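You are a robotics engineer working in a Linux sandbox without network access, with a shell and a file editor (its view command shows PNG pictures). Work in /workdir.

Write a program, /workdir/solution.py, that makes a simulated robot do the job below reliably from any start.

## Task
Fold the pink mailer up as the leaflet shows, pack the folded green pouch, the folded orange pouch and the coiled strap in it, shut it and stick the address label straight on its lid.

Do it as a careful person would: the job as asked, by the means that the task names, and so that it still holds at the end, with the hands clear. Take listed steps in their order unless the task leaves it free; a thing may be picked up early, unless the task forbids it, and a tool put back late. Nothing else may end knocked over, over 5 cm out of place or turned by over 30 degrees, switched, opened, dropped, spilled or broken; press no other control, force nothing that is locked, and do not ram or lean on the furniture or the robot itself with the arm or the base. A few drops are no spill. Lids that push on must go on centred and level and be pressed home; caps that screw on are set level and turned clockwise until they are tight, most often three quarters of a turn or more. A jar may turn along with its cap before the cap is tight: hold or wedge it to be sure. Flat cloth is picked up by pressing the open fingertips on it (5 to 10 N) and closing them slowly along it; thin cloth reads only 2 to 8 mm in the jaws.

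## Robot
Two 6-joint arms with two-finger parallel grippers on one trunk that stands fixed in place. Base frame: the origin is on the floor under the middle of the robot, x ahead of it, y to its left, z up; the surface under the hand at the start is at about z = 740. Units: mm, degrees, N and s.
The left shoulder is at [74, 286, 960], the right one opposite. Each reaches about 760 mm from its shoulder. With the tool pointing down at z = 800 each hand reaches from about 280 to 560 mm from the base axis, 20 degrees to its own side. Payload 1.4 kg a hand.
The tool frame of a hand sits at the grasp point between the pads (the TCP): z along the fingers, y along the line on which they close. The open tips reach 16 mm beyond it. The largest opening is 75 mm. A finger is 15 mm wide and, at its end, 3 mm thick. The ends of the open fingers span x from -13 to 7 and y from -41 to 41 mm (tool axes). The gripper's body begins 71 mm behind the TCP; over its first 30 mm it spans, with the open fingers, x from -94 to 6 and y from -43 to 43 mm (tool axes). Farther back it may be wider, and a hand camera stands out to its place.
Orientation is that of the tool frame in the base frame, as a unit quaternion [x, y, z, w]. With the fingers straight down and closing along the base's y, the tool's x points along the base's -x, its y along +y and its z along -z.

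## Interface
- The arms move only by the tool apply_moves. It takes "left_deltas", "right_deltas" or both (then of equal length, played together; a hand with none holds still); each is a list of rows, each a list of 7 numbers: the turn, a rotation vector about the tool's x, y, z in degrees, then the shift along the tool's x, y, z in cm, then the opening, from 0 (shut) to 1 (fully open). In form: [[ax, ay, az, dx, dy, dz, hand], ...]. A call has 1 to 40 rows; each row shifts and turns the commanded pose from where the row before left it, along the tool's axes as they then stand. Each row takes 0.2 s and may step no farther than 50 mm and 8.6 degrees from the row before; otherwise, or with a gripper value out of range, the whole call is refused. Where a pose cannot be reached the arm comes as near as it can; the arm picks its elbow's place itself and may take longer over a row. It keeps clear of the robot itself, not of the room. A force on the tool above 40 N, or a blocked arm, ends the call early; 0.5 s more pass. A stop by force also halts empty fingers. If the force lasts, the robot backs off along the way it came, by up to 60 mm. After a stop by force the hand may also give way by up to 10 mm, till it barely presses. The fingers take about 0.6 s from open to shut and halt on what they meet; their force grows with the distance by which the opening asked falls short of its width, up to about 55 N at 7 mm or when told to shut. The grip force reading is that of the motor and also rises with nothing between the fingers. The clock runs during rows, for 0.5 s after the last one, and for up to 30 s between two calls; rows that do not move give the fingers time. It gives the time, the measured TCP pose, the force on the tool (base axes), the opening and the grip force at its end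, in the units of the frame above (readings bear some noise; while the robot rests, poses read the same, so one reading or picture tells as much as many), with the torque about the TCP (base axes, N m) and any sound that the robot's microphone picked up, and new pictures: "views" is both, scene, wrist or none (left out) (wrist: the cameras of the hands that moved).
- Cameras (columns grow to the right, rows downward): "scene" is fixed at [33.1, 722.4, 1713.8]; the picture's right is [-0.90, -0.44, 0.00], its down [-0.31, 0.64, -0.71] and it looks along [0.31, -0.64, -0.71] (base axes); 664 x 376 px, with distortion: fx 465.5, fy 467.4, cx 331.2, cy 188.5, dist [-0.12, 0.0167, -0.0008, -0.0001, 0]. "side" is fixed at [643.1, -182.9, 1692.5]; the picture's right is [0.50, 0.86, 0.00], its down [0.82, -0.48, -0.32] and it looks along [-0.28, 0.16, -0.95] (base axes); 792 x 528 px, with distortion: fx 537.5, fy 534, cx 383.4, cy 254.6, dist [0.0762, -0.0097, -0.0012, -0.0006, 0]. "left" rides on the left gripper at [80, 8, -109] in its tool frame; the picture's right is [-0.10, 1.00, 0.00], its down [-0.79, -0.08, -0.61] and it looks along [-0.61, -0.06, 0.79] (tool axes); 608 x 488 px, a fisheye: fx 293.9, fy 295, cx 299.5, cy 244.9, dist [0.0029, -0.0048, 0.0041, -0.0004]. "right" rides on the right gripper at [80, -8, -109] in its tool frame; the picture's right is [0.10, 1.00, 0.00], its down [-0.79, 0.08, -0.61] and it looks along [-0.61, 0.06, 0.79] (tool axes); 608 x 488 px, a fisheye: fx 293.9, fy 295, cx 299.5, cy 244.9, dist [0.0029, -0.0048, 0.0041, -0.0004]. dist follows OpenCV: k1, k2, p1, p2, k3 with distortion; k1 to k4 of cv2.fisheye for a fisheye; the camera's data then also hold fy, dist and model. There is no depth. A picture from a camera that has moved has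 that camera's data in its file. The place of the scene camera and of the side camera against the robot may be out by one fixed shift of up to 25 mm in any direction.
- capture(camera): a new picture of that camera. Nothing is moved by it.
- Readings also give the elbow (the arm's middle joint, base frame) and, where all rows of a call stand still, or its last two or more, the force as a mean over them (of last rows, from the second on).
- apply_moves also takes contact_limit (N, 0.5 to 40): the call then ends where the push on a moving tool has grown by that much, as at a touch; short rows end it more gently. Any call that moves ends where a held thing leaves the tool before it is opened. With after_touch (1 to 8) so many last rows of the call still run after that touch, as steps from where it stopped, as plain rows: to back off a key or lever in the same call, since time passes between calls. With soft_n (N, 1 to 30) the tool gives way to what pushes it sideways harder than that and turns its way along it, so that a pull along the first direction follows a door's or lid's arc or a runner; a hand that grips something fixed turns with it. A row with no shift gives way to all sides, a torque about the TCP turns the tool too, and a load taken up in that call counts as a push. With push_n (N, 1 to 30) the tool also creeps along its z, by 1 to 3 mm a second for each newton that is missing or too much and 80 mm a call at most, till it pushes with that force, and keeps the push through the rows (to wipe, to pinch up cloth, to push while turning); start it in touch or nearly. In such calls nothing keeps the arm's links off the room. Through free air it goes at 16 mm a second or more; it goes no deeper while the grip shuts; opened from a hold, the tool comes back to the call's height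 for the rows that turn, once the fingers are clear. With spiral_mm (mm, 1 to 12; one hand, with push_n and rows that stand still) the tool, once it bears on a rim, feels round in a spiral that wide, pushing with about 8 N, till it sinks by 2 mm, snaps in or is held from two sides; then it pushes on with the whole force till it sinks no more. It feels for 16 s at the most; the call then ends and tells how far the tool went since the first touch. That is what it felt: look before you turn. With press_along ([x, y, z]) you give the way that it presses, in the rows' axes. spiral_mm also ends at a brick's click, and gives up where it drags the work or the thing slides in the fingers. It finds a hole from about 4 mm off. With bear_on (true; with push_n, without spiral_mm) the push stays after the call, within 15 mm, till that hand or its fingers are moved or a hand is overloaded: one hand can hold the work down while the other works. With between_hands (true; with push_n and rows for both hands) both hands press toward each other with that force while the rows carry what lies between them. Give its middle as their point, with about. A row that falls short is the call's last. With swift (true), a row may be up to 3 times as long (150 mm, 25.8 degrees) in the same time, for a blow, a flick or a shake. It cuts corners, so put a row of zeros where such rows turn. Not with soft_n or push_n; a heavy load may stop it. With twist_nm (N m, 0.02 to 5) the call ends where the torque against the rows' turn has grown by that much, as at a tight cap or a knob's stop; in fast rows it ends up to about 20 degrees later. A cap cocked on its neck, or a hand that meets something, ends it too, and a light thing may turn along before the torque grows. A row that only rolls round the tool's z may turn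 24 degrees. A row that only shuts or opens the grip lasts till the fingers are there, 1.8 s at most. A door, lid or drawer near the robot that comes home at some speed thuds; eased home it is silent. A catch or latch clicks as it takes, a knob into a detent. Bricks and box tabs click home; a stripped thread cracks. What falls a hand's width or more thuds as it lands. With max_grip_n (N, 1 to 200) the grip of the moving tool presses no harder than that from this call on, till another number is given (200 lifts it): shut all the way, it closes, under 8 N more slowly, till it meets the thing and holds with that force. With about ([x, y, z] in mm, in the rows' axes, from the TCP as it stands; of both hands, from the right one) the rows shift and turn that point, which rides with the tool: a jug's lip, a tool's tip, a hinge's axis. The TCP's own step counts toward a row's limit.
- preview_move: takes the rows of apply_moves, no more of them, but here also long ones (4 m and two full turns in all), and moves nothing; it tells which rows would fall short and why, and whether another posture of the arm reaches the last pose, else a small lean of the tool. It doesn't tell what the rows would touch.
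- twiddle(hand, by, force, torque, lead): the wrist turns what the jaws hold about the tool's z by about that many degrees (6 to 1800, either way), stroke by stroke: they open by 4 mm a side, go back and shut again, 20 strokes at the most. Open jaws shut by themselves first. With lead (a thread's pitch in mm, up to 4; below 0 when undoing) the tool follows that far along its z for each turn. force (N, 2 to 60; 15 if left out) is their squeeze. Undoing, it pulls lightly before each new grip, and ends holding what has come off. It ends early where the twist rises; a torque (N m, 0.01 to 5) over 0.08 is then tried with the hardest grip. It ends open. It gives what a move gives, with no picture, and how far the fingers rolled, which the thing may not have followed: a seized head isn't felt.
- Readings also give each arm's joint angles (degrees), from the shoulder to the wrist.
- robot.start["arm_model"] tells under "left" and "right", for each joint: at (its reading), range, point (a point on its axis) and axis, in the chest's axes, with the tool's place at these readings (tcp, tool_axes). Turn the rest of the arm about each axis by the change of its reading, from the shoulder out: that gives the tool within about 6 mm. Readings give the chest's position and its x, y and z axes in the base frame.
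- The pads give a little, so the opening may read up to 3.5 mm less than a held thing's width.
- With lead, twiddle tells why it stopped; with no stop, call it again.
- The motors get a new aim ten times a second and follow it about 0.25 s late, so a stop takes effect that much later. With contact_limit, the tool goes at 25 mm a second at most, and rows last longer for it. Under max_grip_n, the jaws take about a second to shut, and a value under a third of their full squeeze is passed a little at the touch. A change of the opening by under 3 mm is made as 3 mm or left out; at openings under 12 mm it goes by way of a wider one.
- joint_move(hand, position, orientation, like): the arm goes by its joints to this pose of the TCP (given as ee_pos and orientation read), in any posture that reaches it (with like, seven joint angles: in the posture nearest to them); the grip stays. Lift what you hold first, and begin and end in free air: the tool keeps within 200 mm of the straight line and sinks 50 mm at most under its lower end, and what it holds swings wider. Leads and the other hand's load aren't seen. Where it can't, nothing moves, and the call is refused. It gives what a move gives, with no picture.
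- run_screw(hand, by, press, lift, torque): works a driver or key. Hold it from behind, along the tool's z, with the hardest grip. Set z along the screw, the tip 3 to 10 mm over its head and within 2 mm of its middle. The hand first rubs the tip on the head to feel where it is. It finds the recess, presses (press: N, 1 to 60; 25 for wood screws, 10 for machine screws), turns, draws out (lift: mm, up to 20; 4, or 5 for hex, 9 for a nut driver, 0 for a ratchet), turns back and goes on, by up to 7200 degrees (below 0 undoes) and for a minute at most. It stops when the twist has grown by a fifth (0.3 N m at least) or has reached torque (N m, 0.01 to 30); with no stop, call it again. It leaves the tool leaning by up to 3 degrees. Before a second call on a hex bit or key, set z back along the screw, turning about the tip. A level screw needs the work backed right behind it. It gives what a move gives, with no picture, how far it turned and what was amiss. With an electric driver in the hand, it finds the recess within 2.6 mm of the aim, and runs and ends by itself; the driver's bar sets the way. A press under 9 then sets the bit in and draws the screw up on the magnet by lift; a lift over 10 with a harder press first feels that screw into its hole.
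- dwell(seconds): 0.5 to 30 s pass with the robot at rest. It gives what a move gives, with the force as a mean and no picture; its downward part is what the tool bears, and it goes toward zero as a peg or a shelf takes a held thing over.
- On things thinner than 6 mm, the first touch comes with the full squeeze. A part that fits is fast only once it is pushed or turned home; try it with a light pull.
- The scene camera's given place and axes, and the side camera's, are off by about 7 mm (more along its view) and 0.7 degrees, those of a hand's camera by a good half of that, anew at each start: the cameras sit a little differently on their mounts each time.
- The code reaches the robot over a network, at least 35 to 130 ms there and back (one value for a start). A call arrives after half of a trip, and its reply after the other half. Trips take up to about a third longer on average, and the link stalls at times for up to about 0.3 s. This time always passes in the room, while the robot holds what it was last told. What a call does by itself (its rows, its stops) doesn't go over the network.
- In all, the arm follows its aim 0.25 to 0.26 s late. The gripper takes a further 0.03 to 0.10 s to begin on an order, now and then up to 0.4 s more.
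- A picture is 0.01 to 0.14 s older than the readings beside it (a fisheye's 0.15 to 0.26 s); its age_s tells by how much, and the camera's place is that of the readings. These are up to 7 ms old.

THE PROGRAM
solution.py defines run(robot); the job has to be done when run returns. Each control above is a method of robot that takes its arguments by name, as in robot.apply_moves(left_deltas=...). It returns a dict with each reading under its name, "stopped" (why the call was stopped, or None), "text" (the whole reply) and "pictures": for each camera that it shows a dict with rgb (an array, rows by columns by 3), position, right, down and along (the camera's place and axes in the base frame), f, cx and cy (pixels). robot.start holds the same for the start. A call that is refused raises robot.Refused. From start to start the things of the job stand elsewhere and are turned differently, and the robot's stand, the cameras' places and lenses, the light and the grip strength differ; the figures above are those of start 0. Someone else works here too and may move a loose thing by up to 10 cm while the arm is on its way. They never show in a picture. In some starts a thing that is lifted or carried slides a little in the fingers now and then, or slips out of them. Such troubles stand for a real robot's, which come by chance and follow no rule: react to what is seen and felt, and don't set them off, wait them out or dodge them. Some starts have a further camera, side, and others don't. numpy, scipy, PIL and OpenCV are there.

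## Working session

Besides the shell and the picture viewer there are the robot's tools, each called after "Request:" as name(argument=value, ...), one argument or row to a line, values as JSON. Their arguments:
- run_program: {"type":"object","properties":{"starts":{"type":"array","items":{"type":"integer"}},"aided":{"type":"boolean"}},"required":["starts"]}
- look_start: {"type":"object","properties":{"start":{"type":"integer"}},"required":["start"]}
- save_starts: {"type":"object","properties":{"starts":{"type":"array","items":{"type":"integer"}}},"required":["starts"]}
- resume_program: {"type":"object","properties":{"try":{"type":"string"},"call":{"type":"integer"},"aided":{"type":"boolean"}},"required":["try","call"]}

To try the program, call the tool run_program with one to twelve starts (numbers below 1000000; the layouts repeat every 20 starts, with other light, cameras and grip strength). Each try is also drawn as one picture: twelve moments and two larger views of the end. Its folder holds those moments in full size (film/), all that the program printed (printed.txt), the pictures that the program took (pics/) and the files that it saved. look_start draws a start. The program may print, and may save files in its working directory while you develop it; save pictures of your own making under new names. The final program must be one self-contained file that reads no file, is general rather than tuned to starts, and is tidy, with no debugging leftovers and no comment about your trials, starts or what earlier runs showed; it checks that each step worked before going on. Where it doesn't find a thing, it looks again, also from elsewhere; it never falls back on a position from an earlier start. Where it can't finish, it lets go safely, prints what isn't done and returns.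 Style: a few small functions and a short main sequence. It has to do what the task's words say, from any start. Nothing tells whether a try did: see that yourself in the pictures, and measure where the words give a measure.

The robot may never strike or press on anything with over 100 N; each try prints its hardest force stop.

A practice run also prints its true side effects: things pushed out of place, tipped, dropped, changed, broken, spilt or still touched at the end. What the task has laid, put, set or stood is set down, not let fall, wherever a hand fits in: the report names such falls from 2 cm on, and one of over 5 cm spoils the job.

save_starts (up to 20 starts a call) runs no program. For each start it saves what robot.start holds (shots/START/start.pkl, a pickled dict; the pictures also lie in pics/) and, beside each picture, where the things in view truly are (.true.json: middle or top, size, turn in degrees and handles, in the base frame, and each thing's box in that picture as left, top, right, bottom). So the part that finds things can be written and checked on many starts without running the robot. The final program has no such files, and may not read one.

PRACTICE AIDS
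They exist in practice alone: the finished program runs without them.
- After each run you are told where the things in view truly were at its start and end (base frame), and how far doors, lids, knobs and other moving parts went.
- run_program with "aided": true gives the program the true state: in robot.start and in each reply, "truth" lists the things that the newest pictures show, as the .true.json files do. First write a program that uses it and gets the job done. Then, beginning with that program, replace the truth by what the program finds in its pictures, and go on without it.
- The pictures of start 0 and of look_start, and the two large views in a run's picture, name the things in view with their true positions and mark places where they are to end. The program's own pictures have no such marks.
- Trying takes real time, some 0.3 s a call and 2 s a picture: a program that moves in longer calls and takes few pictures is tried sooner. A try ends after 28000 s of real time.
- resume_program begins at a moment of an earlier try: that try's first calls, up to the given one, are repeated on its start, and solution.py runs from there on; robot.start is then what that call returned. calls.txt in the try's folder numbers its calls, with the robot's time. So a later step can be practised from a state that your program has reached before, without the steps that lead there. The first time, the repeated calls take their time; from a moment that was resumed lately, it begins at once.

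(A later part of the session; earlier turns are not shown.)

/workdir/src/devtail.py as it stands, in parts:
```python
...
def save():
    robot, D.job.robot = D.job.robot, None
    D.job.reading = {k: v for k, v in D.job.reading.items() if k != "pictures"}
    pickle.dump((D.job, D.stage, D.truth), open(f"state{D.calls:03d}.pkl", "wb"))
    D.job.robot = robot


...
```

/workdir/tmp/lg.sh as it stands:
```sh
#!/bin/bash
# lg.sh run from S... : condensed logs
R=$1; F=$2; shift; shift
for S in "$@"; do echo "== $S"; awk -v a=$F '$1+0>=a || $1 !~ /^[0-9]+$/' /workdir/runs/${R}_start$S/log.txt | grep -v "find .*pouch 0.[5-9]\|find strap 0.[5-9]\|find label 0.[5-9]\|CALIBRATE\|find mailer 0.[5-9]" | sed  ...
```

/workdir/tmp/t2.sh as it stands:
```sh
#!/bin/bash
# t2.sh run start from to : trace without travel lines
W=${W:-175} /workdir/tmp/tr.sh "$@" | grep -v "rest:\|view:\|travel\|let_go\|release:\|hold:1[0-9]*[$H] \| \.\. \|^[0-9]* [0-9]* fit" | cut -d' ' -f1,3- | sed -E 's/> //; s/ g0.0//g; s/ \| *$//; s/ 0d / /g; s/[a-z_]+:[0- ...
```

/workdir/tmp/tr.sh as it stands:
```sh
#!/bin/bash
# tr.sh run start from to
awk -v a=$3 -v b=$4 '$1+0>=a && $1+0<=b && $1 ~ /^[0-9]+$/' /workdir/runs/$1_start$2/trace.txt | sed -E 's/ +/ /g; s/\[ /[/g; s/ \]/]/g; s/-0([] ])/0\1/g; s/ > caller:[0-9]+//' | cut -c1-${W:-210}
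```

```bash
cd /workdir; python3 -c "
from PIL import Image
fs=['v557_left','v569_right','v590_right']
ims=[Image.open(f'runs/081_start4/{f}.jpg') for f in fs]
W=Image.new('RGB',(608*3,488))
for i,im in enumerate(ims): W.paste(im,(608*i,0))
W.save('tmp/o.png')
"; bash tmp/t2.sh 081 4 554 591 | cut -c1-220; cat src/b_vision.py
```

```text
554 look (434,3,-108) err(8,1,-2) Linn=90[95]
554 STICK_LABEL
557 find label 0.47 (586,385,-116) err(9,11,-1)
559 take_label:1877 | l [-420 -20 85] e[0 -1 3] F[0 0 1] g23.7
560 take_label:1878 | l [-415 1 78] e[1 -3 3] F[1 -1 0] g23.7
561 take_label:1879 | l [-415 3 82] e[1 -1 7] 1d F[0 -1 0] g0.2
562 take_label:1880 | l [-415 -5 113] e[2 -3 -2] 1d F[0 -1 0] g0.2
563 take_label:1881 | l [-414 -4 147] e[3 -2 -3] 1d F[1 -1 -2] g0.5
566 stick_label:1906 | l [19 -17 128] e[0 -2 3] F[0 0 2] g0.2
569 find label 0.61 (395,-3,-111) err(5,-42,-4)
570 stick_label:1909 | r [132 39 105] e[2 -1 -5] 1d F[-3 3 0]
571 stick_label:1910 | l [20 -19 108] e[-1 -4 0] 1d F[-3 -1 -2] g0.2
572 stick_label:1911 | l [24 -27 71] e[1 0 3] 1d F[0 1 1] g0.2
573 stick_label:1913 | r [26 27 73] e[1 2 3] F[-2 3 0] | lid=90
574 stick_label:1914 | r [27 27 65] e[2 2 4] F[1 0 12] | box=(435, 11, -106, 0)
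575 stick_label:1915 | l [24 -53 71] e[0 -2 -1] F[1 1 -2] g12.4 | lid=91 tuck=88 box=(435, 12, -106, 0)
576 stick_label:1916 | l [24 -50 125] e[0 -5 0] F[0 -3 0] g12.4
578 stick_label:1919 | r [3 32 65] e[3 2 4] F[0 0 8]
579 stick_label:1919 | r [39 30 65] e[1 0 4] 1d F[0 1 10]
580 stick_label:1919 | r [22 1 64] e[3 1 3] 1d F[1 0 12]
581 stick_label:1919 | r [3 -29 62] e[3 1 1] 1d F[0 1 12] | box=(435, 13, -106, 0)
582 stick_label:1919 | r [39 -30 63] e[1 0 2] F[0 0 10]
586 look (434,5,-108) err(8,1,-2)
590 find label 0.93 (428,-17,-103) err(9,0,-1)
591 END cpu 6 (434,5,-108) err(8,1,-2)

# ---------------------------------------------------------------- seeing

def project(picture, points):
    """Pixels of points given in the camera's frame."""
    x, y, z = np.moveaxis(points, -1, 0)
    k = picture["dist"]
    if picture.get("model") == "fisheye":
        r = np.hypot(x, y) + 1e-9
        t = np.arctan2(r, z)
        t2 = np.minimum(t * t, 2.2)
        scale = t * (1 + t2 * (k[0] + t2 * (k[1] + t2 * (k[2] + t2 * k[3])))) / r
        u, v = x * scale, y * scale
    else:
        a, b = x / np.maximum(z, 1), y / np.maximum(z, 1)
        r2 = np.minimum(a * a + b * b, 2)
        scale = 1 + r2 * (k[0] + r2 * (k[1] + r2 * k[4]))
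        u = a * scale + 2 * k[2] * a * b + k[3] * (r2 + 2 * a * a)
        v = b * scale + k[2] * (r2 + 2 * b * b) + 2 * k[3] * a * b
    return np.stack([picture["f"] * u + picture["cx"], picture["fy"] * v + picture["cy"]], -1)


def sample(image, pixels):
    return cv2.remap(image, np.float32(pixels[..., 0]), np.float32(pixels[..., 1]), cv2.INTER_LINEAR)


class View:
    """A picture, its camera's pose, and the pixels that the arms leave clear."""

    def __init__(self, picture, camera, solids=()):
        self.picture, self.camera = picture, camera
        hidden = np.zeros(picture["rgb"].shape[:2], np.uint8)
        for solid in solids:
            a, b = np.triu_indices(len(solid), 1)
            points = place(inv(camera), np.linspace(solid[a], solid[b], 5).reshape(-1, 3))
            points = points[points[:, 2] > 0.1 * np.linalg.norm(points, axis=1)]
            if len(points) > 2:
                cv2.fillConvexPoly(hidden, cv2.convexHull(np.int32(project(picture, points))), 1)
        if picture.get("model") == "fisheye":
            rows, columns = np.indices(hidden.shape)
            hidden[np.hypot(columns - picture["cx"], rows - picture["cy"]) > 1.07 * picture["f"]] = 1
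        self.clear = 1 - cv2.dilate(hidden, np.ones((9, 9)))

    def pixels(self, points):
        return project(self.picture, place(inv(self.camera), points))

    def smooth(self):
        return cv2.GaussianBlur(np.float32(self.picture["rgb"]), (0, 0), 0.8)

    def magenta(self):
        """About linear in how much of a pixel the card covers, also where it is over-exposed."""
        rgb = self.smooth()
        return rgb @ np.float32([1, -2, 1]) + np.maximum(rgb[..., 1] - 170, 0)

    def colours(self):
        """Red against green, blue against green and brightness, all as logarithms."""
        red, green, blue = cv2.split(np.log(self.smooth() + 8))
        return red - green, blue - green, green

    def evidence(self, kind):
        """From -1 to 1 for each pixel, how much it looks like this kind of thing; 0 where it is hidden."""
        return np.clip(kind(*self.colours()), -1, 1) * self.clear

    def plan(self, image, plane, radius, step):
        """The image as it falls on a plane, as a square map with u along its columns."""
        ticks = np.arange(-radius, radius + 0.1, step)
        u, v = np.meshgrid(ticks, ticks)
        return sample(np.float32(image), self.pixels(place(plane, np.dstack([u, v, 0 * u]))))

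    def silhouette(self, box, angles, shrink=1):
        mask = np.zeros(self.clear[::shrink, ::shrink].shape, np.uint8)
        rims = panel_rims(angles)
        pixels = np.int32(self.pixels(place(box, np.vstack(rims))) * (16 / shrink))
        for outline in np.split(pixels, np.cumsum([len(r) for r in rims[:-1]])):
            cv2.fillPoly(mask, [outline], 1, shift=4)
        return mask


def pink(red, blue, light):
    """Pink card; where it is over-exposed it fades to white, which counts a little."""
    least = np.clip(0.17 - 0.3 * (light - 4.9), 0.05, 0.17)
    white = np.minimum((light - 5.27) / 0.05, (red + blue + 0.04) / 0.03)
    return np.maximum(np.minimum(red + blue - least, red - 0.75 * least) / 0.07, np.minimum(white, 0.35))


def paper(red, blue, light):
    return np.minimum((light - 4.75) / 0.25, (0.17 - red - blue) / 0.07)


def cream(red, blue, light):
    return np.minimum((light - 4.8) / 0.3, (-0.08 - blue) / 0.08)


def wood(red, blue, light):
    """The table top: the warmest colour that fills much of the picture."""
    warm = red - blue
    usual = np.percentile(warm[(light > 3.4) & (warm > 0.25)], 85)
    return np.minimum(warm - max(0.76 * usual, 0.42), 0.15 - red - blue) / 0.04


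def green(red, blue, light):
    return np.minimum(-0.1 - red, 0.3 - blue) / 0.12


def orange(red, blue, light):
    return (red - blue - 0.95) / 0.3


def navy(red, blue, light):
    return (blue - 0.25) / 0.1


def slate(red, blue, light):
    return np.minimum(0.08 - red, 4.75 - light) / 0.1


# A thing's look: its patches as colour and polygons, their height, and the turns that differ.
Look = namedtuple("Look", "patches height turns")
ENDS = rectangle(-48, -12, -23, 23), rectangle(12, 48, -23, 23)
BAND = rectangle(-11, 11, -24, 24)
LOOKS = {
    "mailer": Look([(pink, [panel[3] for panel in PANELS.values()])], CARD, 360),
    "green pouch": Look([(green, ENDS[:1]), (cream, [BAND]), (green, ENDS[1:])], 14, 180),
    "orange pouch": Look([(orange, ENDS[:1]), (cream, [BAND]), (pink, ENDS[1:])], 14, 360),
    "strap": Look([(navy, [[20 * polar(a) for a in range(0, 360, 20)]])], 12, 1),
    "label": Look([(paper, [rectangle(-30, 30, -40, 40)]), (slate, [rectangle(-58, 58, 42, 100)])], 75, 360),
}


def find(name, views, plane, radius, step, turns=None, patches=None):
    """The best place for a thing on a plane: a score up to 1 and its pose."""
    patches = LOOKS[name].patches[:patches]
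    level = plane @ pose(p=(0, 0, LOOKS[name].height))
    size = int(max(np.linalg.norm(o, axis=1).max() for _, outlines in patches for o in outlines) / step) + 6
    reach = (int(radius / step) + size) * step
    seen = np.maximum(sum(view.plan(view.clear, level, reach, step) for view in views), 1)
    maps = {kind: sum(view.plan(view.evidence(kind), level, reach, step) for view in views) / seen for kind in dict(patches)}
    found = []
    for turn in np.arange(0, LOOKS[name].turns, 6) if turns is None else turns:
        scores = 0
        for kind, outlines in patches:
            inside = np.zeros((2 * size + 1,) * 2, np.uint8)
            for outline in outlines:
                cv2.fillPoly(inside, [np.int32((np.array(outline) @ rot(Z, turn)[:2, :2].T / step + size) * 16)], 1, shift=4)
            around = cv2.dilate(inside, cv2.getStructuringElement(cv2.MORPH_ELLIPSE, (9, 9))) - inside
            template = np.float32(inside / inside.sum() - around / around.sum()) / (2 * len(patches))
            scores = scores + cv2.matchTemplate(maps[kind], template, cv2.TM_CCORR)
        _, score, _, spot = cv2.minMaxLoc(scores)
        found.append((score, *(np.array(spot) - int(radius / step)) * step, turn))
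    score, u, v, turn = max(found)
    return score, plane @ flat(u, v, turn, 0)


def find_exactly(name, views, plane, radius):
    score, rough = find(name, views, plane, radius, 3 if radius < 200 else 4)
    turns = np.arange(-7, 7.1, 1) if LOOKS[name].turns > 1 else [0]
    return score, find(name, views, rough, 8, 1, turns, 1 if name == "label" else None)[1]


def find_edges(view, magenta, pixels, normals, radius):
    """Along each normal, how far out the pink ends, and whether it clearly does."""
    reach = np.arange(-radius - 3, radius + 3.1, 0.5)
    lines = pixels[:, None] + reach[:, None] * normals[:, None]
    profile = sample(magenta[1], lines)
    seen = sample(np.float32(view.clear), lines) > 0.99
    drop = cv2.GaussianBlur(profile[:, :-6] - profile[:, 6:], (5, 1), 1) * seen[:, :-6] * seen[:, 6:]
    best = np.argmax(drop * (1 - 0.5 * (reach[3:-3] / (radius + 2)) ** 2), 1)
    offset = reach[3:-3][best]
    level = sample(magenta[0], pixels[:, None] + (offset[:, None] + np.arange(-3, 3.1, 0.5))[..., None] * normals[:, None])
    high, low = level[:, :2].mean(1, keepdims=True), level[:, -2:].mean(1, keepdims=True)
    offset = offset + (np.clip((level - low) / np.maximum(high - low, 1e-3), 0, 1).sum(1) - 6.5) / 2
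    return offset, drop[np.arange(len(best)), best] > 0.7


def outline_points(view, box, angles):
    """The rim points that lie on the mailer's visible outline, with their outward normals in the picture."""
    frames, rims = panel_frames(angles), panel_rims(angles)
    points = place(box, np.vstack(rims))
    ahead = place(box, np.vstack([np.roll(r, -1, 0) for r in rims]))
    faces = np.vstack([np.tile((box @ frames[name])[:3, 2], (len(RIMS[name]), 1)) for name in PANELS])
    pixels = view.pixels(points)
    along = view.pixels(ahead) - pixels
    normals = along[:, ::-1] * (1, -1) / (np.linalg.norm(along, axis=1, keepdims=True) + 1e-9)
    shape = np.float32(view.silhouette(box, angles))
    out, within = (sample(shape, pixels[:, None] + sign * np.array([[3.0], [6.0]]) * normals[:, None]).max(1) for sign in (1, -1))
    normals[within < out] *= -1
    bulge = np.abs(((view.pixels(points + faces * CARD / 2) - pixels) * normals).sum(1))
    clear = sample(np.float32(view.clear), pixels[:, None] + np.array([[-4.0], [4.0]]) * normals[:, None]).min(1) > 0.99
    chosen = np.flatnonzero((np.minimum(out, within) < 0.01) & clear & (np.linalg.norm(along, axis=1) > 1))
    return chosen, pixels[chosen], normals[chosen], bulge[chosen]


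def fit_outline(view, box, angles, loose, camera_sigma, box_sigma, radii):
    """Fit camera, mailer and loose creases to the pink outline; also tell how many of its points agree."""
    magenta = view.magenta(), np.clip(pink(*view.colours()), -1, 1)
    sigma = np.r_[np.repeat(camera_sigma, 3), box_sigma, box_sigma, box_sigma / 2, [5.0] * len(loose)]
    x = prior = np.zeros(len(sigma))
    camera, agree, total = view.camera, 0, 1

    def state(x):
        return camera @ nudge(x), box @ flat(*x[6:9], 0), {**angles, **{n: angles[n] + d for n, d in zip(loose, x[9:])}}

    for radius in radii:
        view.camera, *now = state(x)
        chosen, pixels, normals, bulge = outline_points(view, *now)
        if len(chosen) < 20:
            break
        offset, sharp = find_edges(view, magenta, pixels, normals, radius)
        target = (pixels * normals).sum(1) + offset - bulge

        def errors(x):
            eye, frame, folds = state(x)
            seen = project(view.picture, place(inv(eye) @ frame, np.vstack(panel_rims(folds))[chosen]))
            return ((seen * normals).sum(1) - target)[sharp] / 1.5

        x, left = regress(errors, x, prior, sigma, max(radius / 8, 0.7))
        agree, total = (np.abs(left) < 1.3).sum(), 0.4 * len(chosen) + 0.6 * sharp.sum()
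    view.camera = camera
    return (*state(x), agree, agree / total)


def search_mailer(view, box, angles, unsure, steps):
    """Move the mailer and its unsure creases till its silhouette covers the pink best."""
    evidence = np.ascontiguousarray(view.evidence(pink)[::2, ::2])

    def cover(frame, folds):
        return float((evidence * view.silhouette(frame, folds, 2)).sum())

    def swing(folds):
        for name, (low, high) in unsure.items():
            trials = [{**folds, name: a} for a in (folds[name], *np.arange(low, high + 1, 5.0))]
            folds = max(trials, key=lambda f: cover(box, f) - 0.5 * abs(f[name] - angles[name]))
        return folds

    folds = swing(angles)
    for step, count in steps:
        shifts = np.arange(-count, count + 1) * step
        trials = [box @ flat(u, v, turn, 0) for u in shifts for v in shifts for turn in (0, -step / 2, step / 2)]
        box = max(trials, key=lambda frame: cover(frame, folds))
    return box, swing(folds)


def finger_edges():
    """Points on the edges of the open fingertips, each with a second point on the edge and one inside."""
    edges = []
    for a, b, inside in (((7, 40.3, 15), (7, 44.1, -7), (7, 37.5, 0)), ((7, 38.1, 16), (7, 39.7, 16), (7, 38.5, 0)),
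                         ((6, 37.5, 16), (-5, 37.5, 16), (7, 40.5, 0))):
        edges += [np.array([p, p + 0.01 * np.subtract(b, a), inside]) * (1, s, 1) for p in np.linspace(a, b, 8) for s in (1, -1)]
    return np.array(edges)


def find_mount(arm, views):
    """The hand camera's pose on the tool, from where the open fingers stand out against the pink card."""
    magenta, edges = np.mean([view.magenta() for view in views], 0), finger_edges()

    def seen(shift):
        point, ahead, inside = np.moveaxis(project(views[0].picture, place(inv(arm.mount), edges - shift)), 1, 0)
        normals = (ahead - point)[:, ::-1] * (1, -1) / np.linalg.norm(ahead - point, axis=1, keepdims=True)
        return point, normals * np.sign(((point - inside) * normals).sum(1, keepdims=True))

    def profile(shift, reach):
        point, normals = seen(shift)
        return sample(magenta, point[:, None] + np.array(reach)[:, None] * normals[:, None])

    ticks = np.arange(-12, 12.1, 2)
    shift = max(np.array(block(ticks, ticks, ticks[::2])), key=lambda s: np.diff(profile(s, (-1.5, 1.5))).mean())
    for _ in range(5):
        point, normals = seen(shift)
        level = profile(shift, np.arange(-2.5, 2.6, 0.5))
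        low, high = level[:, :2].mean(1, keepdims=True), level[:, -2:].mean(1, keepdims=True)
        offset = (5.5 - np.clip((level - low) / np.maximum(high - low, 1e-3), 0, 1).sum(1)) / 2
        shift = regress(lambda s: ((seen(s)[0] - point) * normals).sum(1) - offset, shift, 0, np.full(3, 6.0), 1.5)[0]
    return pose(p=shift) @ arm.mount
```

View /workdir/tmp/o.png

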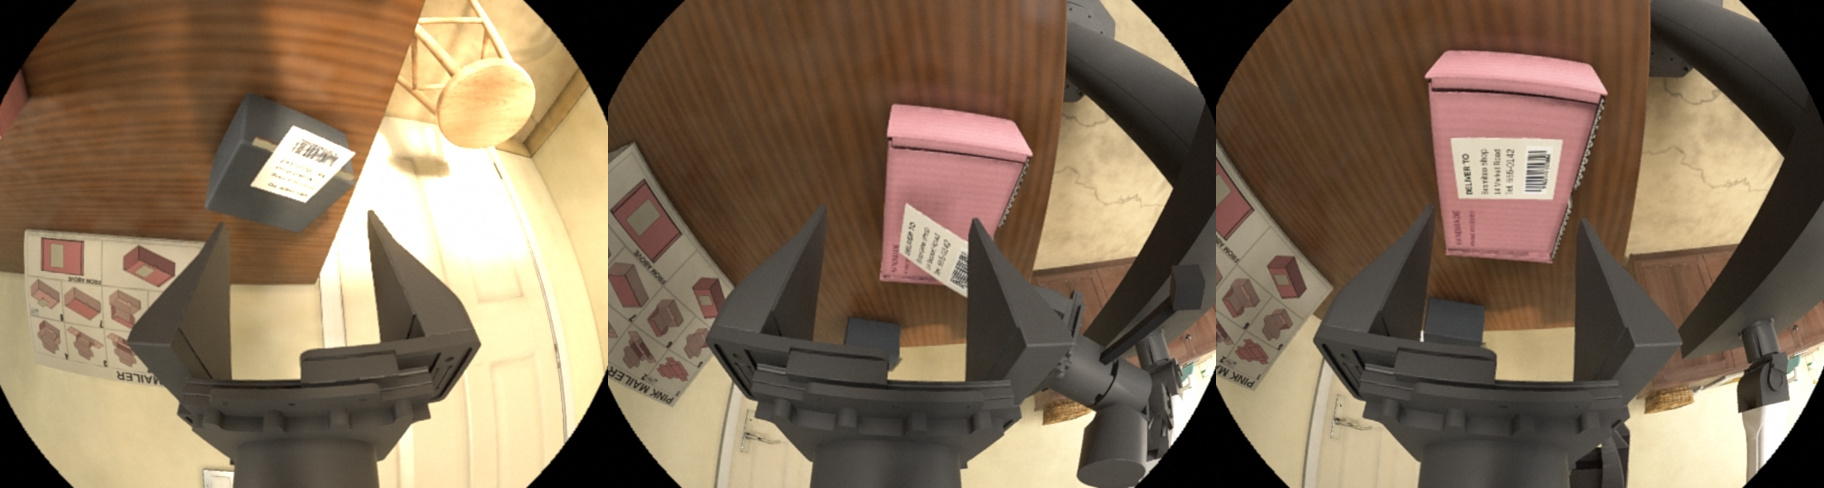

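```bash
cd /workdir; cat tmp/cu.sh tmp/t2.sh tmp/dr.sh tmp/env.py; ls runs | tail -25; bash tmp/cu.sh 073 0 1 2 3 4 | cut -c1-170 | head -120
```

```text
#!/bin/bash
R=$1; shift; for S in "$@"; do echo -n "$S: "; grep -E ">curl:12[0-9]+ " runs/${R}_start$S/trace.txt | grep -v travel | python3 -c "
import sys,re
out=[];last=None
for l in sys.stdin:
    m=re.search(r'> (\w+):\d+>curl:(\d+) \| (\w) .*F\[ *\S+ +\S+ +(\S+?) *\] g([\d.]+) \|(.*)',l)
    if not m: continue
    F=float(m[4]); g=float(m[5])
    if F>10 and g<73.5: out.append(f'{g:.0f}'+''.join('/'+a for a in re.findall(r'(?:inn|top|front|back)=(-?\d+)',m[6])))
    elif F>10: out.append('|'+m[1][-4:]+m[3])
print(' '.join(out))"; done
#!/bin/bash
# t2.sh run start from to : trace without travel lines
W=${W:-175} /workdir/tmp/tr.sh "$@" | grep -v "rest:\|view:\|travel\|let_go\|release:\|hold:1[0-9]*[$H] \| \.\. \|^[0-9]* [0-9]* fit" | cut -d' ' -f1,3- | sed -E 's/> //; s/ g0.0//g; s/ \| *$//; s/ 0d / /g; s/[a-z_]+:[0-9]+>//'
#!/bin/bash
# dr.sh S... : dry runs, two at a time, condensed
cd /workdir; (cd src; cat a_base.py b_vision.py c_job.py d_place.py e_fold.py f_close.py > main.py)
echo "$@" | tr ' ' '\n' | xargs -P2 -I{} sh -c "timeout 500 python tmp/dry.py {} $OPT > tmp/dry_{}.txt 2>&1"
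for S in "$@"; do echo "== $S"; grep -v '^== ' tmp/dry_$S.txt | grep -Ev '^    [^ ]+ n=[0-9]+ [lr]:bar=(2[0-9]|[34][0-9]),[0-9]+$' | cut -c1-150 | head -${N:-30}; done
import sys,os,pickle,glob,json,types,time
sys.path.insert(0,'/workdir/tmp'); from mont import mont
os.chdir('/workdir'); _src=''.join(open(f).read() for f in sorted(glob.glob('src/[a-f]_*.py')))
exec(compile(_src,'main','exec'))
np.set_printoptions(precision=1,suppress=True,linewidth=200)
_m=sys.modules['sol']=types.ModuleType('sol'); _m.__dict__.update(globals())
def xyy(T): return f"({T[0,3]:.0f},{T[1,3]:.0f},{yaw_of(T):.0f})"
def state(run,S,call=None):
    f=sorted(glob.glob(f'runs/{run:03d}_start{S}/state*.pkl'))[-1] if call is None else f'runs/{run:03d}_start{S}/state{call:03d}.pkl'
    return pickle.load(open(f,'rb'))
def loadview(f):
    d=pickle.load(open(f[:-4]+'.pkl','rb')); p=dict(d['picture'],rgb=cv2.imread(f[:-4]+'.jpg')[...,::-1].copy()); v=View(p,d['camera'])
    v.clear=np.unpackbits(d['clear'])[:v.clear.size].reshape(v.clear.shape); return v,d
def overlay(v,box,ang,cam=None):
    im=v.picture['rgb'][...,::-1].copy(); im[v.clear==0]=im[v.clear==0]//4*3; c0=v.camera
    if cam is not None: v.camera=cam
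    ch,px,n,b=outline_points(v,box,ang); v.camera=c0
    for p in px+n*b[:,None]: cv2.circle(im,tuple(np.int32(p*16)),20,(0,255,0),-1,cv2.LINE_AA,4)
    return im
def surveyed(run,S):
    fs=sorted(glob.glob(f'runs/{run:03d}_start{S}/state*.pkl')); job=pickle.load(open(fs[2],'rb'))[0]; n=int(fs[2][-7:-4])
    V=[loadview(f)[0] for f in sorted(glob.glob(f'runs/{run:03d}_start{S}/v*.jpg')) if 41<int(f.split('/v')[-1][:3])<=n]
    job.table=Table(V+[v for v,_ in job.views],job.box,job.things); return job
069_start7
069_start8
069_start9
070_start1
071_start1
071_start3
071_start9
072_start1
072_start4
072_start6
072_start7
073_start0
073_start1
073_start2
073_start3
073_start4
073_start7
074_start3
075_start3
076_start3
077_start3
078_start3
079_start4
080_start4
081_start4
0: |sider 70/1/1 53/0/5 |sider 68/6/1 65/33/13 |sidel 71/1 68/26/15 |backl 67/2 67/6 |rontr 65/3 53/0 |rontr 59/1 |rontr 61/4 |rontr 64/4 63/19 |rontr 61/7 |rontr 59/6 |r
1: |sider 70/1 52/0/6 |sider 64 59/41/3 |sidel 67/1 63/24/15 |backl 61/2 61/8 |rontr 71/2 70/20
2: |sider 69/1 65/25/15 |sidel 66/1 60/29/9 |backl 62/2 62/7
3: |sider 70/1 66/26/14 |sidel 68/1 66/25/15 |backl 60/2 60/7 |rontr 67/2 67/19
4: |sider 71/1 67/25/16 |sidel 64/1 58/36/2 |backl 64/3 64/8 |rontr 68/3 67/18
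```

```bash
cd /workdir; W=220 bash tmp/lg.sh 073 40 0 2 7 | cut -c1-220; grep -n -B3 "blocked" runs/073_start0/trace.txt | cut -c1-250 | head -20
```

```text
== 0
42 48 solve [0.7 1.2 1. 1. 0.5 0.4 0.2 0.6 0.5 0.4 0.4]
62 70 stations (335,-120,-90) (395,-135,-90)
62 70 SET_ASIDE orange pouch
69 80 picked orange pouch 0.74 (282,-350,180) err(12,4,-0) (282,-350,180) (-6, 10, 0, 75) 45.5
75 86 SET_ASIDE green pouch
81 95 picked green pouch 0.73 (527,-341,119) err(1,-12,180) (527,-341,119) (14, 10, 0, 75) 45.4
87 102 SET_ASIDE strap
93 111 picked strap 0.65 (513,-238,0) err(-8,7,-83) (513,-238,160) (14, 0, 0, 75) 39.6
103 124 look (313,14,-101) err(5,-8,-0)
103 124 SLIDE_BLANK -> (328,-80,-97) err(6,-9,-1)
116 145 SLIDE_BLANK -> (340,-95,-91) err(5,-9,-1)
129 162 SLIDE_BLANK -> (331,-114,-90) err(4,-10,-1)
178 221 solve [0.5 0.8 2.1 0.9 0.5 1.1 1. 1.3 0.6 1.3 0.4]
179 226 CURL_SIDE 1 -> (331,-114,-90) err(4,-10,-1) Rinn=14
194 260 CURL_SIDE -1 -> (331,-116,-90) err(3,-11,-1) Ltop=0 Linn=11
204 281 LIFT_BACK -> (337,-108,-83) err(1,-10,-0) back=35 Linn=10
224 322 BEND_BACK -> (337,-109,-83) err(3,-10,-0) back=92 Rbe=-17 Ltop=0 Lbe=-25[-19]
243 366 SHOVE -> (395,-111,-91) err(5,-11,-0) back=79 Linn=11[8] Lfe=0 Lbe=-25
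250 377 LIFT_FRONT
265 410 TROUBLE the fingers slid over the card's edge
274 417 look (398,-110,-91) err(4,-10,-1)
274 417 LIFT_FRONT
286 443 .. lift_front:1431>hold:1252 ['stopped in row 10 (left hand): the arm was blocked (hand on something outside)']
286 443 TROUBLE stopped in row 10 (left hand): the arm was blocked (hand on something outside)
298 456 look (398,-110,-91) err(2,-11,-1) Rinn=13
298 456 LIFT_FRONT
312 487 TROUBLE the fingers slid over the card's edge
321 495 look (402,-111,-90) err(2,-11,-1) Rinn=14 Linn=14[8]
321 495 LIFT_FRONT
333 520 .. lift_front:1431>hold:1252 ['stopped in row 10 (left hand): the arm was blocked (hand on something outside)']
333 520 TROUBLE stopped in row 10 (left hand): the arm was blocked (hand on something outside)
345 534 look (405,-114,-90) err(3,-10,-1) Linn=13[8]
349 536 END cpu 12 (405,-114,-90) err(3,-10,-1)

== 2
42 50 solve [0.9 1.2 0.6 0.9 0.9 0.4 0.5 0.6 0.6 0.4 1. ]
62 73 stations (315,-30,-90) (395,-45,-90)
62 73 SET_ASIDE green pouch
78 98 picked green pouch 0.74 (396,-360,-83) err(9,-11,-1) (396,-360,97) (14, 10, 0, 75) 45.2
84 106 SET_ASIDE strap
90 115 picked strap 0.68 (511,-132,0) err(2,9,-172) (511,-132,180) (14, 0, 0, 75) 38.4
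101 128 look (383,56,-88) err(6,-3,-1)
101 128 SLIDE_BLANK -> (325,-7,-92) err(7,-2,-1)
114 150 SLIDE_BLANK -> (314,-26,-89) err(5,-4,-2)
164 214 solve [0.6 1.3 0.9 0.5 0.7 0.7 0.7 0.6 0.7 0.6 0.9]
165 218 CURL_SIDE 1 -> (313,-29,-89) err(5,-5,-2) Rtop=0 Rinn=10
175 241 CURL_SIDE -1 -> (313,-31,-89) err(8,-5,-2) Linn=15
185 263 LIFT_BACK -> (314,-24,-83) err(5,-6,-1) back=35
205 305 BEND_BACK
208 312 .. bend_back:1386>hold:1252 ["left hand out of reach (row 6: the arm would meet the robot's body; short by 8.0 mm and 2.0 degrees)"]
210 313 .. bend_back:1386>hold:1252 ["left hand out of reach (row 2: the arm would meet the robot's body; short by 19.0 mm and 4.0 degrees)"]
212 315 .. bend_back:1386>hold:1252 ["left hand out of reach (row 1: the arm would meet the robot's body; short by 8.0 mm and 2.0 degrees)"]
217 325 .. bend_back:1395 ["left hand out of reach (row 1: the arm would meet the robot's body; short by 8.0 mm and 2.0 degrees)"]
220 328 .. bend_back:1395 ["left hand out of reach (row 1: the arm would meet the robot's body; short by 11.0 mm and 3.0 degrees)"]
223 330 .. bend_back:1395 ["left hand out of reach (row 1: the arm would meet the robot's body; short by 8.0 mm and 2.0 degrees)"]
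226 333 .. bend_back:1395 ["left hand out of reach (row 1: the arm would meet the robot's body; short by 4.0 mm and 1.0 degrees)"]
229 335 .. bend_back:1395 ["left hand out of reach (row 1: the arm would meet the robot's body; short by 6.0 mm and 1.0 degrees)"]
232 338 .. bend_back:1396 ["left hand out of reach (row 1: the arm would meet the robot's body; short by 3.0 mm and 1.0 degrees)"]
235 340 .. bend_back:1396 ["left hand out of reach (row 1: the arm would meet the robot's body; short by 6.0 mm and 1.0 degrees)"]
238 343 .. bend_back:1396 ["left hand out of reach (row 1: the arm would meet the robot's body; short by 6.0 mm and 1.0 degrees)"]
241 345 .. bend_back:1396 ["left hand out of reach (row 2: the arm would meet the robot's body; short by 24.0 mm and 6.0 degrees)"]
244 348 .. press_over:1336 ["left hand out of reach (row 1: the arm would meet the robot's body; short by 4.0 mm and 1.0 degrees)"]
247 350 .. press_over:1336 ["left hand out of reach (row 1: the arm would meet the robot's body; short by 3.0 mm and 1.0 degrees)"]
250 353 .. press_over:1336 ["left hand out of reach (row 1: the arm would meet the robot's body; short by 9.0 mm and 2.0 degrees)"]
253 355 .. press_over:1336 ["left hand out of reach (row 1: the arm would meet the robot's body; short by 12.0 mm and 3.0 degrees)"]
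256 358 .. press_over:1336 ["left hand out of reach (row 1: the arm would meet the robot's body; short by 13.0 mm and 3.0 degrees)"]
258 360 TROUBLE the finger slid off the back wall
270 376 fit 17 0.22 (295,-4,-92)
272 377 fit 28 0.25 (263,4,-104)
274 378 fit 38 0.39 (246,-19,-107)
278 380 END cpu 10 (314,-24,-83) err(-31,92,32) Rinn=10 Lfe=0

== 7
42 48 solve [0.6 0.7 1.5 0.6 0.7 0.8 0.5 0.7 0.5 0.3 0.6]
62 70 stations (335,0,-90) (395,0,-90)
62 70 SET_ASIDE orange pouch
68 80 picked orange pouch 0.72 (433,-252,168) err(-0,-16,2) (433,-252,168) (14, 10, 0, 75) 45.4
74 86 SET_ASIDE green pouch
81 96 picked green pouch 0.75 (608,-171,160) err(4,-21,3) (608,-171,160) (22, 10, 0, 75) 45.4
87 103 SET_ASIDE strap
112 147 picked strap 0.58 (687,-42,0) err(19,17,-79) (687,-42,180) (42, 0, -14, 75) 42.0
118 154 SET_ASIDE strap
133 182 picked strap 0.55 (693,-42,0) err(19,14,-83) (693,-42,180) (42, 0, -14, 75) 35.8
138 187 SET_ASIDE strap
138 187 TROUBLE no grip on the strap is within reach
150 207 look (363,88,-69) err(-18,-4,2)
154 209 END cpu 23 (363,88,-69) err(-18,-4,2)

316-283  437   > lift_front:1430 | r [ 80 -104  12] e[ 1 -2 -1] 0d F[0 0 2] g45.0 | 
317-284  439   > hold:1250>travel:734 | l [-26 14 90] e[-2 0 -0] 0d F[-3 -3 0] g0.0 | 
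318-285  440   > lift_front:1431>hold:1251 | l [-24 16 18] e[-0 2 3] 0d F[-0 -0 2] g0.0 | 
319:286   443  .. lift_front:1431>hold:1252 ['stopped in row 10 (left hand): the arm was blocked (hand on something outside); the commanded pose is now the measured one']
320-286  443   > lift_front:1431>hold:1252 | l [-22 17  7] e[2 3 4] 1d F[ 0 -0 -1] g0.0 | box=(409, -108, -90, 0)
321:286   443  TROUBLE stopped in row 10 (left hand): the arm was blocked (hand on something outside); the commanded pose is now the measured one
--
362-330  514   > lift_front:1430 | r [ 82 -104  12] e[ 2 -2 0] 0d F[ 2 -1 2] g45.0 | 
363-331  516   > hold:1250>travel:734 | l [-25 14 94] e[-1 0 3] 1d F[-1 0 1] g0.0 | 
364-332  517   > lift_front:1431>hold:1251 | l [-21 16 18] e[3 2 4] 0d F[-2 -1 1] g0.0 | 
365:333   520  .. lift_front:1431>hold:1252 ['stopped in row 10 (left hand): the arm was blocked (hand on something outside); the commanded pose is now the measured one']
366-333  520   > lift_front:1431>hold:1252 | l [-20 17  7] e[4 3 4] 1d F[1 0 1] g0.0 | box=(415, -110, -89, 0)
367:333   520  TROUBLE stopped in row 10 (left hand): the arm was blocked (hand on something outside); the commanded pose is now the measured one
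```

```bash
cd /workdir; cat tmp/dry.py; cat tmp/scan.py
```

```text
# dry run of src/main.py with stubbed vision: python tmp/dry.py START [hits]
exec(open('/workdir/tmp/env.py').read())
import traceback,inspect
from scipy.spatial import ConvexHull
from scipy.spatial.transform import Rotation as Rot
np.set_printoptions(precision=0,suppress=True,linewidth=200)
S=int(sys.argv[1]); HITS='hits' in sys.argv; VERB='v' in sys.argv
st=pickle.load(open(f'shots/{S}/start.pkl','rb')); TR={}
for f in glob.glob(f'shots/{S}/pics/*.true.json'): TR.update({t['name']:t for t in json.load(open(f))['things']})
NM={"green pouch": "folded green pouch", "orange pouch": "folded orange pouch", "strap": "coiled strap", "label": "address label", "mailer": "pink mailer"}
W={k:flat(*TR[n]['centre'][:2],TR[n]['yaw']) for k,n in NM.items()}
RUN=[int(f[5:8]) for f in sorted(glob.glob(f'runs/*_start{S}/state000.pkl')) if len(glob.glob(f[:-7]+'*.pkl'))>2]
SJ=surveyed(RUN[0],S) if RUN else None
if SJ: W=dict(SJ.things,mailer=SJ.box)
def where():
    n=[f"{f.name}:{f.lineno}" for f in traceback.extract_stack() if f.filename=='main' and f.name not in('call','play','move','go','push','until','run','<lambda>','<genexpr>')]
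    return '>'.join(n[1:][-3:] or n)
def stack(): return [f.name for f in traceback.extract_stack()]
class Fake:
    class Refused(Exception): pass
    def __init__(s):
        s.start=st; s.A={h:Arm(st,k) for h,k in(('right',1),('left',-1))}; s.t=0; s.n=0
    def reply(s,**k):
        r=dict(text='',stopped=None,time_s=s.t,**k); s.n+=1
        for h,a in s.A.items():
            r[h+'_ee_pos']=a.command[:3,3]; r[h+'_orientation']=Rot.from_matrix(a.command[:3,:3]).as_quat(); r[h+'_joint angles']=np.insert(a.joints,2,0); r[h+'_finger_gap']=a.gap; r[h+'_ft_force']=np.zeros(3)
        return r
    def apply_moves(s,**k):
        for h,a in s.A.items():
            rows=k.get(h+'_deltas')
            if not rows: continue
            assert len(rows)<=40; n=len(rows)
            for r in rows:
                assert np.linalg.norm(r[:3])<8.6 and np.linalg.norm(r[3:6])<5,r
                a.command=a.command@pose(rot(np.array(r[:3]),1),np.array(r[3:6])*10); a.gap=r[6]*75
            a.joints=a.inverse(a.command,a.joints)[0]
        s.t+=n*.2+.6; r=s.reply()
        if 'roll_side' in stack(): r['text']='heard: click, click'
        return r
    def capture(s,camera): s.t+=.1; return s.reply(pictures={camera:st['pictures'][camera]})
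    def joint_move(s,**k): return s.reply()
def grid(poly,step=4):
    P=np.array(poly,float); lo,hi=P.min(0),P.max(0)
    out=[(u,v,CARD/2) for u in np.arange(lo[0],hi[0],step) for v in np.arange(lo[1],hi[1],step) if cv2.pointPolygonTest(P.astype(np.float32),(u,v),False)>0]
    return np.vstack([out,rim(poly,3,CARD/2)])
GRID={n:grid(p[3]) for n,p in PANELS.items()}
def cyl(a,b,r,n=10):
    a,b=np.array(a,float),np.array(b,float); d=unit(b-a); e=unit(np.cross(d,[.3,.5,.8])); f=np.cross(d,e)
    return [p+r*(np.cos(t)*e+np.sin(t)*f) for p in(a,b) for t in np.arange(n)*2*np.pi/n]
def parts(arm,q,T,gap):
    g=gap/2; H={}
    for s in(1,-1):
        H[f'tip{s:+d}']=block((-6,7),(s*g,s*(g+2.8)),(16,))+block((-33,7),(s*g,s*(g+7)),(-9,))
        H[f'fin{s:+d}']=block((-33,7),(s*g,s*(g+7)),(-9,))+block((-94,7),(s*g,s*(g+27)),(-50,-62))
    H['body']=block((-94,7),(-48,48),(-65,-101)); H['neck']=cyl((-44,0,-100),(-44,0,-166),32)
    H['cam']=block((62,105),(-25,25),(-100,-135)); H['stalk']=block((0,70),(-15,15),(-112,-130))
    H={k:place(T,v) for k,v in H.items()}
    F,P,A=arm.forward(q); E=T@inv(F); P=place(E,P); A=A@E[:3,:3].T; o=place(T,[-44,0,-166])
    d=unit(P[4]-o); H['wrist']=np.array(cyl(o-30*d,o+92*d,30)); H['fore']=np.array(cyl(P[3],P[2],36))
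    return H
def hull_gap(A,B):
    D=(A[:,None]-B[None]).reshape(-1,3); x=D[np.argmin((D**2).sum(1))]; best=-99
    for _ in range(40):
        n=np.linalg.norm(x)
        if n<.05: break
        d=D@x/n; s=D[d.argmin()]; best=max(best,d.min())
        if n-best<.5: break
        e=s-x; x=x+e*np.clip(-x@e/(e@e),0,1)
    return max(best,-1)
def near(A,B,lim=20):
    best=(99,'')
    for k1,V1 in A.items():
        for k2,V2 in B.items():
            if (V1.min(0)-V2.max(0)).max()<lim and (V2.min(0)-V1.max(0)).max()<lim: best=min(best,(round(hull_gap(V1,V2)),k1+'|'+k2))
    return best
REC=[]; jf=Arm.joints_for
def joints_for(arm,way,q):
    out=jf(arm,way,q); REC.append((arm.side,way,out)); return out
Arm.joints_for=joints_for; mv=Job.move
def move(job,routes,*a,**k):
    REC.clear(); now={s:(arm.goal,arm.joints) for s,arm in job.arms.items()}; mv(job,routes,*a,**k); bad={}; n=len(routes); N=len(REC)//n
    def note(key,v,lim,*more):
        if v<lim: bad[key]=min(bad.get(key,(999,)),(round(v),*more))
    for i in range(N):
        for s,way,q in REC[i*n:i*n+n]:
            arm=job.arms[s]; now[s]=(way,q); m=np.minimum(q-arm.limits[:,0],arm.limits[:,1]-q)
            note(arm.name[0]+':ik',m.min(),4,f'j{m.argmin()}',i)
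            if apart(arm.forward(q)[0],way.pose)[0]>25 and not way.load.any(): note(arm.name[0]+':far',-1,0,i)
        if i%2 and i<N-1: continue
        H={s:parts(job.arms[s],q,w.pose,w.gap) for s,(w,q) in now.items()}
        for s in routes:
            h='lr'[s>0]; V=np.vstack(list(H[s].values())); note(h+':bar',np.hypot(np.maximum(V[:,0]-110,0),np.maximum(np.abs(V[:,2]-890)-30,0)).min(),45,i); note(h+':pole',np.hypot(V[:,0],V[:,1]).min(),120,i)
            for p in('body','cam','wrist','fore'): note(h+':table',H[s][p][:,2].min()-740,10 if VERB else 3,p,i)
            v,key=near(H[s],{'feeder':place(W['label'],block((-60,60),(-16,102),(0,75)))}); note(h+':feeder',v,8,key,i)
            if job.table is not None and job.table.obstacles is not None:
                O=job.table.obstacles[:-len(job.table.feeder)]
                O=O[np.linalg.norm(O[:,None]-job.table.feeder[None],axis=2).min(1)>90]
                if len(O): low=V[V[:,2]<900]; low=low-X*(low[:,2:]-740)*.3; len(low) and note(h+':leaflet',np.linalg.norm(low[:,None,:2]-O[None,::3,:2],axis=2).min(),12,i)
            if HITS and job.box is not None:
                F=panel_frames(job.angles)
                for p,V in H[s].items():
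                    if p[:3]=='tip' and 'travel' not in stack(): continue
                    V=place(inv(job.box),V); lo,hi=V.min(0)-12,V.max(0)+12; eq=None
                    for name,G in GRID.items():
                        P=place(F[name],G); P=P[((P>lo)&(P<hi)).all(1)]
                        if len(P):
                            eq=ConvexHull(V).equations if eq is None else eq
                            note(h+':'+(name if isinstance(name,str) else 'LR'[name[1]>0]+name[0]),(P@eq[:,:3].T+eq[:,3]).max(1).min()-1.35,(1 if p[:3] in('fin',) and 'travel' not in stack() else 7),p,i)
        v,key=near(H[1],H[-1]); note('ARMS',v,14 if VERB else 4,key,i)
    if bad and 'wait' not in stack(): print('   ',where(),f'n={N}',' '.join(f"{k}={','.join(map(str,v))}" for k,v in bad.items()))
Job.move=move
EXPECT={'prop_side':lambda j,s:{('outer',s):45,('top',s):5,('inner',s):12},'curl_side':lambda j,s:{('inner',s):10},'lift_back':lambda j,s:{'back':35},'lift_front':lambda j,s:{'front':42},'shove':lambda j,s:{'back':82},'crease_tuck':lambda j,s:{'tuck':58},'bend_tuck':lambda j,s:{'tuck':82},'fold_ears':lambda j,s:{'back':80,'front':78}}
def look(job,s,unsure=None):
    job.rest(s); job.view(s)
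    for n in stack():
        if n in EXPECT: job.angles.update(EXPECT[n](job,s))
Job.look=look
Job.view=lambda job,s:(job.wait(.2,s),job.call('capture',camera=job.arms[s].name))[1] and None
Job.fixed_views=lambda job:[]
def gap(job,s):
    n=stack(); fr=[f for f in inspect.stack(0) if f.function in('holds','pack_item')]
    if 'curl' in n: return 66
    if 'grab' in n or 'crease_tuck' in n or 'roll_side' in n: return 2.2
    if fr: return 2*ITEMS[fr[0].frame.f_locals['name']].half_size[1]-2
    return job.arms[s].gap
Job.gap=gap
fa=felt_angle
felt_angle=lambda job,end:fa(job,end)*0+150
Arm.true_pose0=Arm.true_pose
def tp(arm,q=None,*a):
    return arm.goal.pose if q is None and hasattr(arm,'goal') else arm.true_pose0(q,*a)
Arm.true_pose=tp
def find(name,views,plane,radius,*a):
    n=stack()
    if 'label_in_hand' in n or 'label_is_on' in n: return .6,plane
    if 'set_aside' in n or 'pack_item' in n: return .6,plane
    return .6,W[name]
find_exactly=lambda name,views,plane,radius:find(name,views,plane,radius)
def calibrate(job):
    for s,count in ((RIGHT,5),(LEFT,5),(RIGHT,1)):
        park(job,-s); ways=viewpoints(job,s,count)
        if len(ways)<count: print('    viewpoints',s,len(ways))
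        for way in ways: job.travel(s,way); job.view(s)
    job.sightings+=[0]*11
T0=Table
def Table(views,box,things):
    if SJ: return SJ.table
    A={a.name:a for a in(Arm(st,1),Arm(st,-1))}; V=[]
    for cam,p in st['pictures'].items():
        V.append(View(p,camera_pose(p),[x for h,a in A.items() for x in (a.solids(75)[2:-2] if h==cam else a.solids(75))]))
    return T0(V,box,things)
fake=Fake()
for name in """choose_stations pick set_aside slide_blank curl_side lift_back bend_back shove lift_front bend_front fold_ears prop_side roll_side seat_side pack_item fold_wing crease_tuck bend_tuck shut_lid push_mailer stick_label""".split():
    def mk(f,name):
        def g(job,*a,**k):
            if VERB or name in('set_aside','slide_blank','push_mailer'): print(f'{fake.t:4.0f} {fake.n}',name,*[x for x in a if isinstance(x,(int,str))],xyy(job.box))
            out=f(job,*a,**k)
            if name=='choose_stations': print('stations',*map(xyy,job.stations))
            if name=='pick' and VERB: print('   grip',xyy(out[0]),tuple(out[1]))
            if name=='set_aside': print('   ->',xyy(job.things[a[0]]))
            return out
        return g
    if name in globals(): globals()[name]=mk(globals()[name],name)
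print('== start',S,{k:xyy(v) for k,v in W.items()}); t0=time.time(); run(fake); print('time',round(fake.t),'calls',fake.n,'cpu',round(time.time()-t0))
# scan.py x1,y1,x0,y0 ... : IK margins per step for forced stations
import sys,io,contextlib; ARGS=sys.argv[1:]; sys.argv=['x','7']
src=open('/workdir/tmp/dry.py').read(); exec(src[:src.index("print('== start'")])
BAD={}
def move2(job,routes,*a,**k):
    REC.clear(); mv(job,routes,*a,**k); w=where().split('>'); key='>'.join(w[-2:] if len(w)>1 and w[-1][:4] in('trav','hold','curl','uncu','rele','grab','rest') else w[-1:])
    if 'wait' in stack(): return
    for s,way,q in REC:
        arm=job.arms[s]; m=np.minimum(q-arm.limits[:,0],arm.limits[:,1]-q); j=m.argmin()
        if m.min()<3: BAD['lr'[s>0]+key]=min(BAD.get('lr'[s>0]+key,(99,)),(round(m.min()),f"j{j}{'+' if q[j]>arm.limits[j].mean() else '-'}"))
        x,_,z=place(way.pose,np.vstack(hand_parts(way.gap))).T; d=np.maximum(x-150,z-845).min()
        if d<8: BAD['lr'[s>0]+key+'B']=min(BAD.get('lr'[s>0]+key+'B',(99,)),(round(d),'body'))
Job.move=move2
for a in ARGS:
    x1,y1,x0,y0=map(float,a.split(',')); BAD.clear(); fake=Fake(); job=Job(fake); job.things=dict(W); job.table=SJ.table; job.box=flat(x1,y1,-90); job.stations=[job.box,flat(x0,y0,-90)]
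    for k,n in enumerate(ITEMS): job.things[n]=flat(350+60*k,-560,170)
    job.rest(RIGHT); job.rest(LEFT); BAD.clear()
    with contextlib.redirect_stdout(io.StringIO()):
        for stage in STAGES[2:-1]: stage(job)
    print(a,' | '.join(f"{k} {v[0]} {v[1]}" for k,v in BAD.items()))
```

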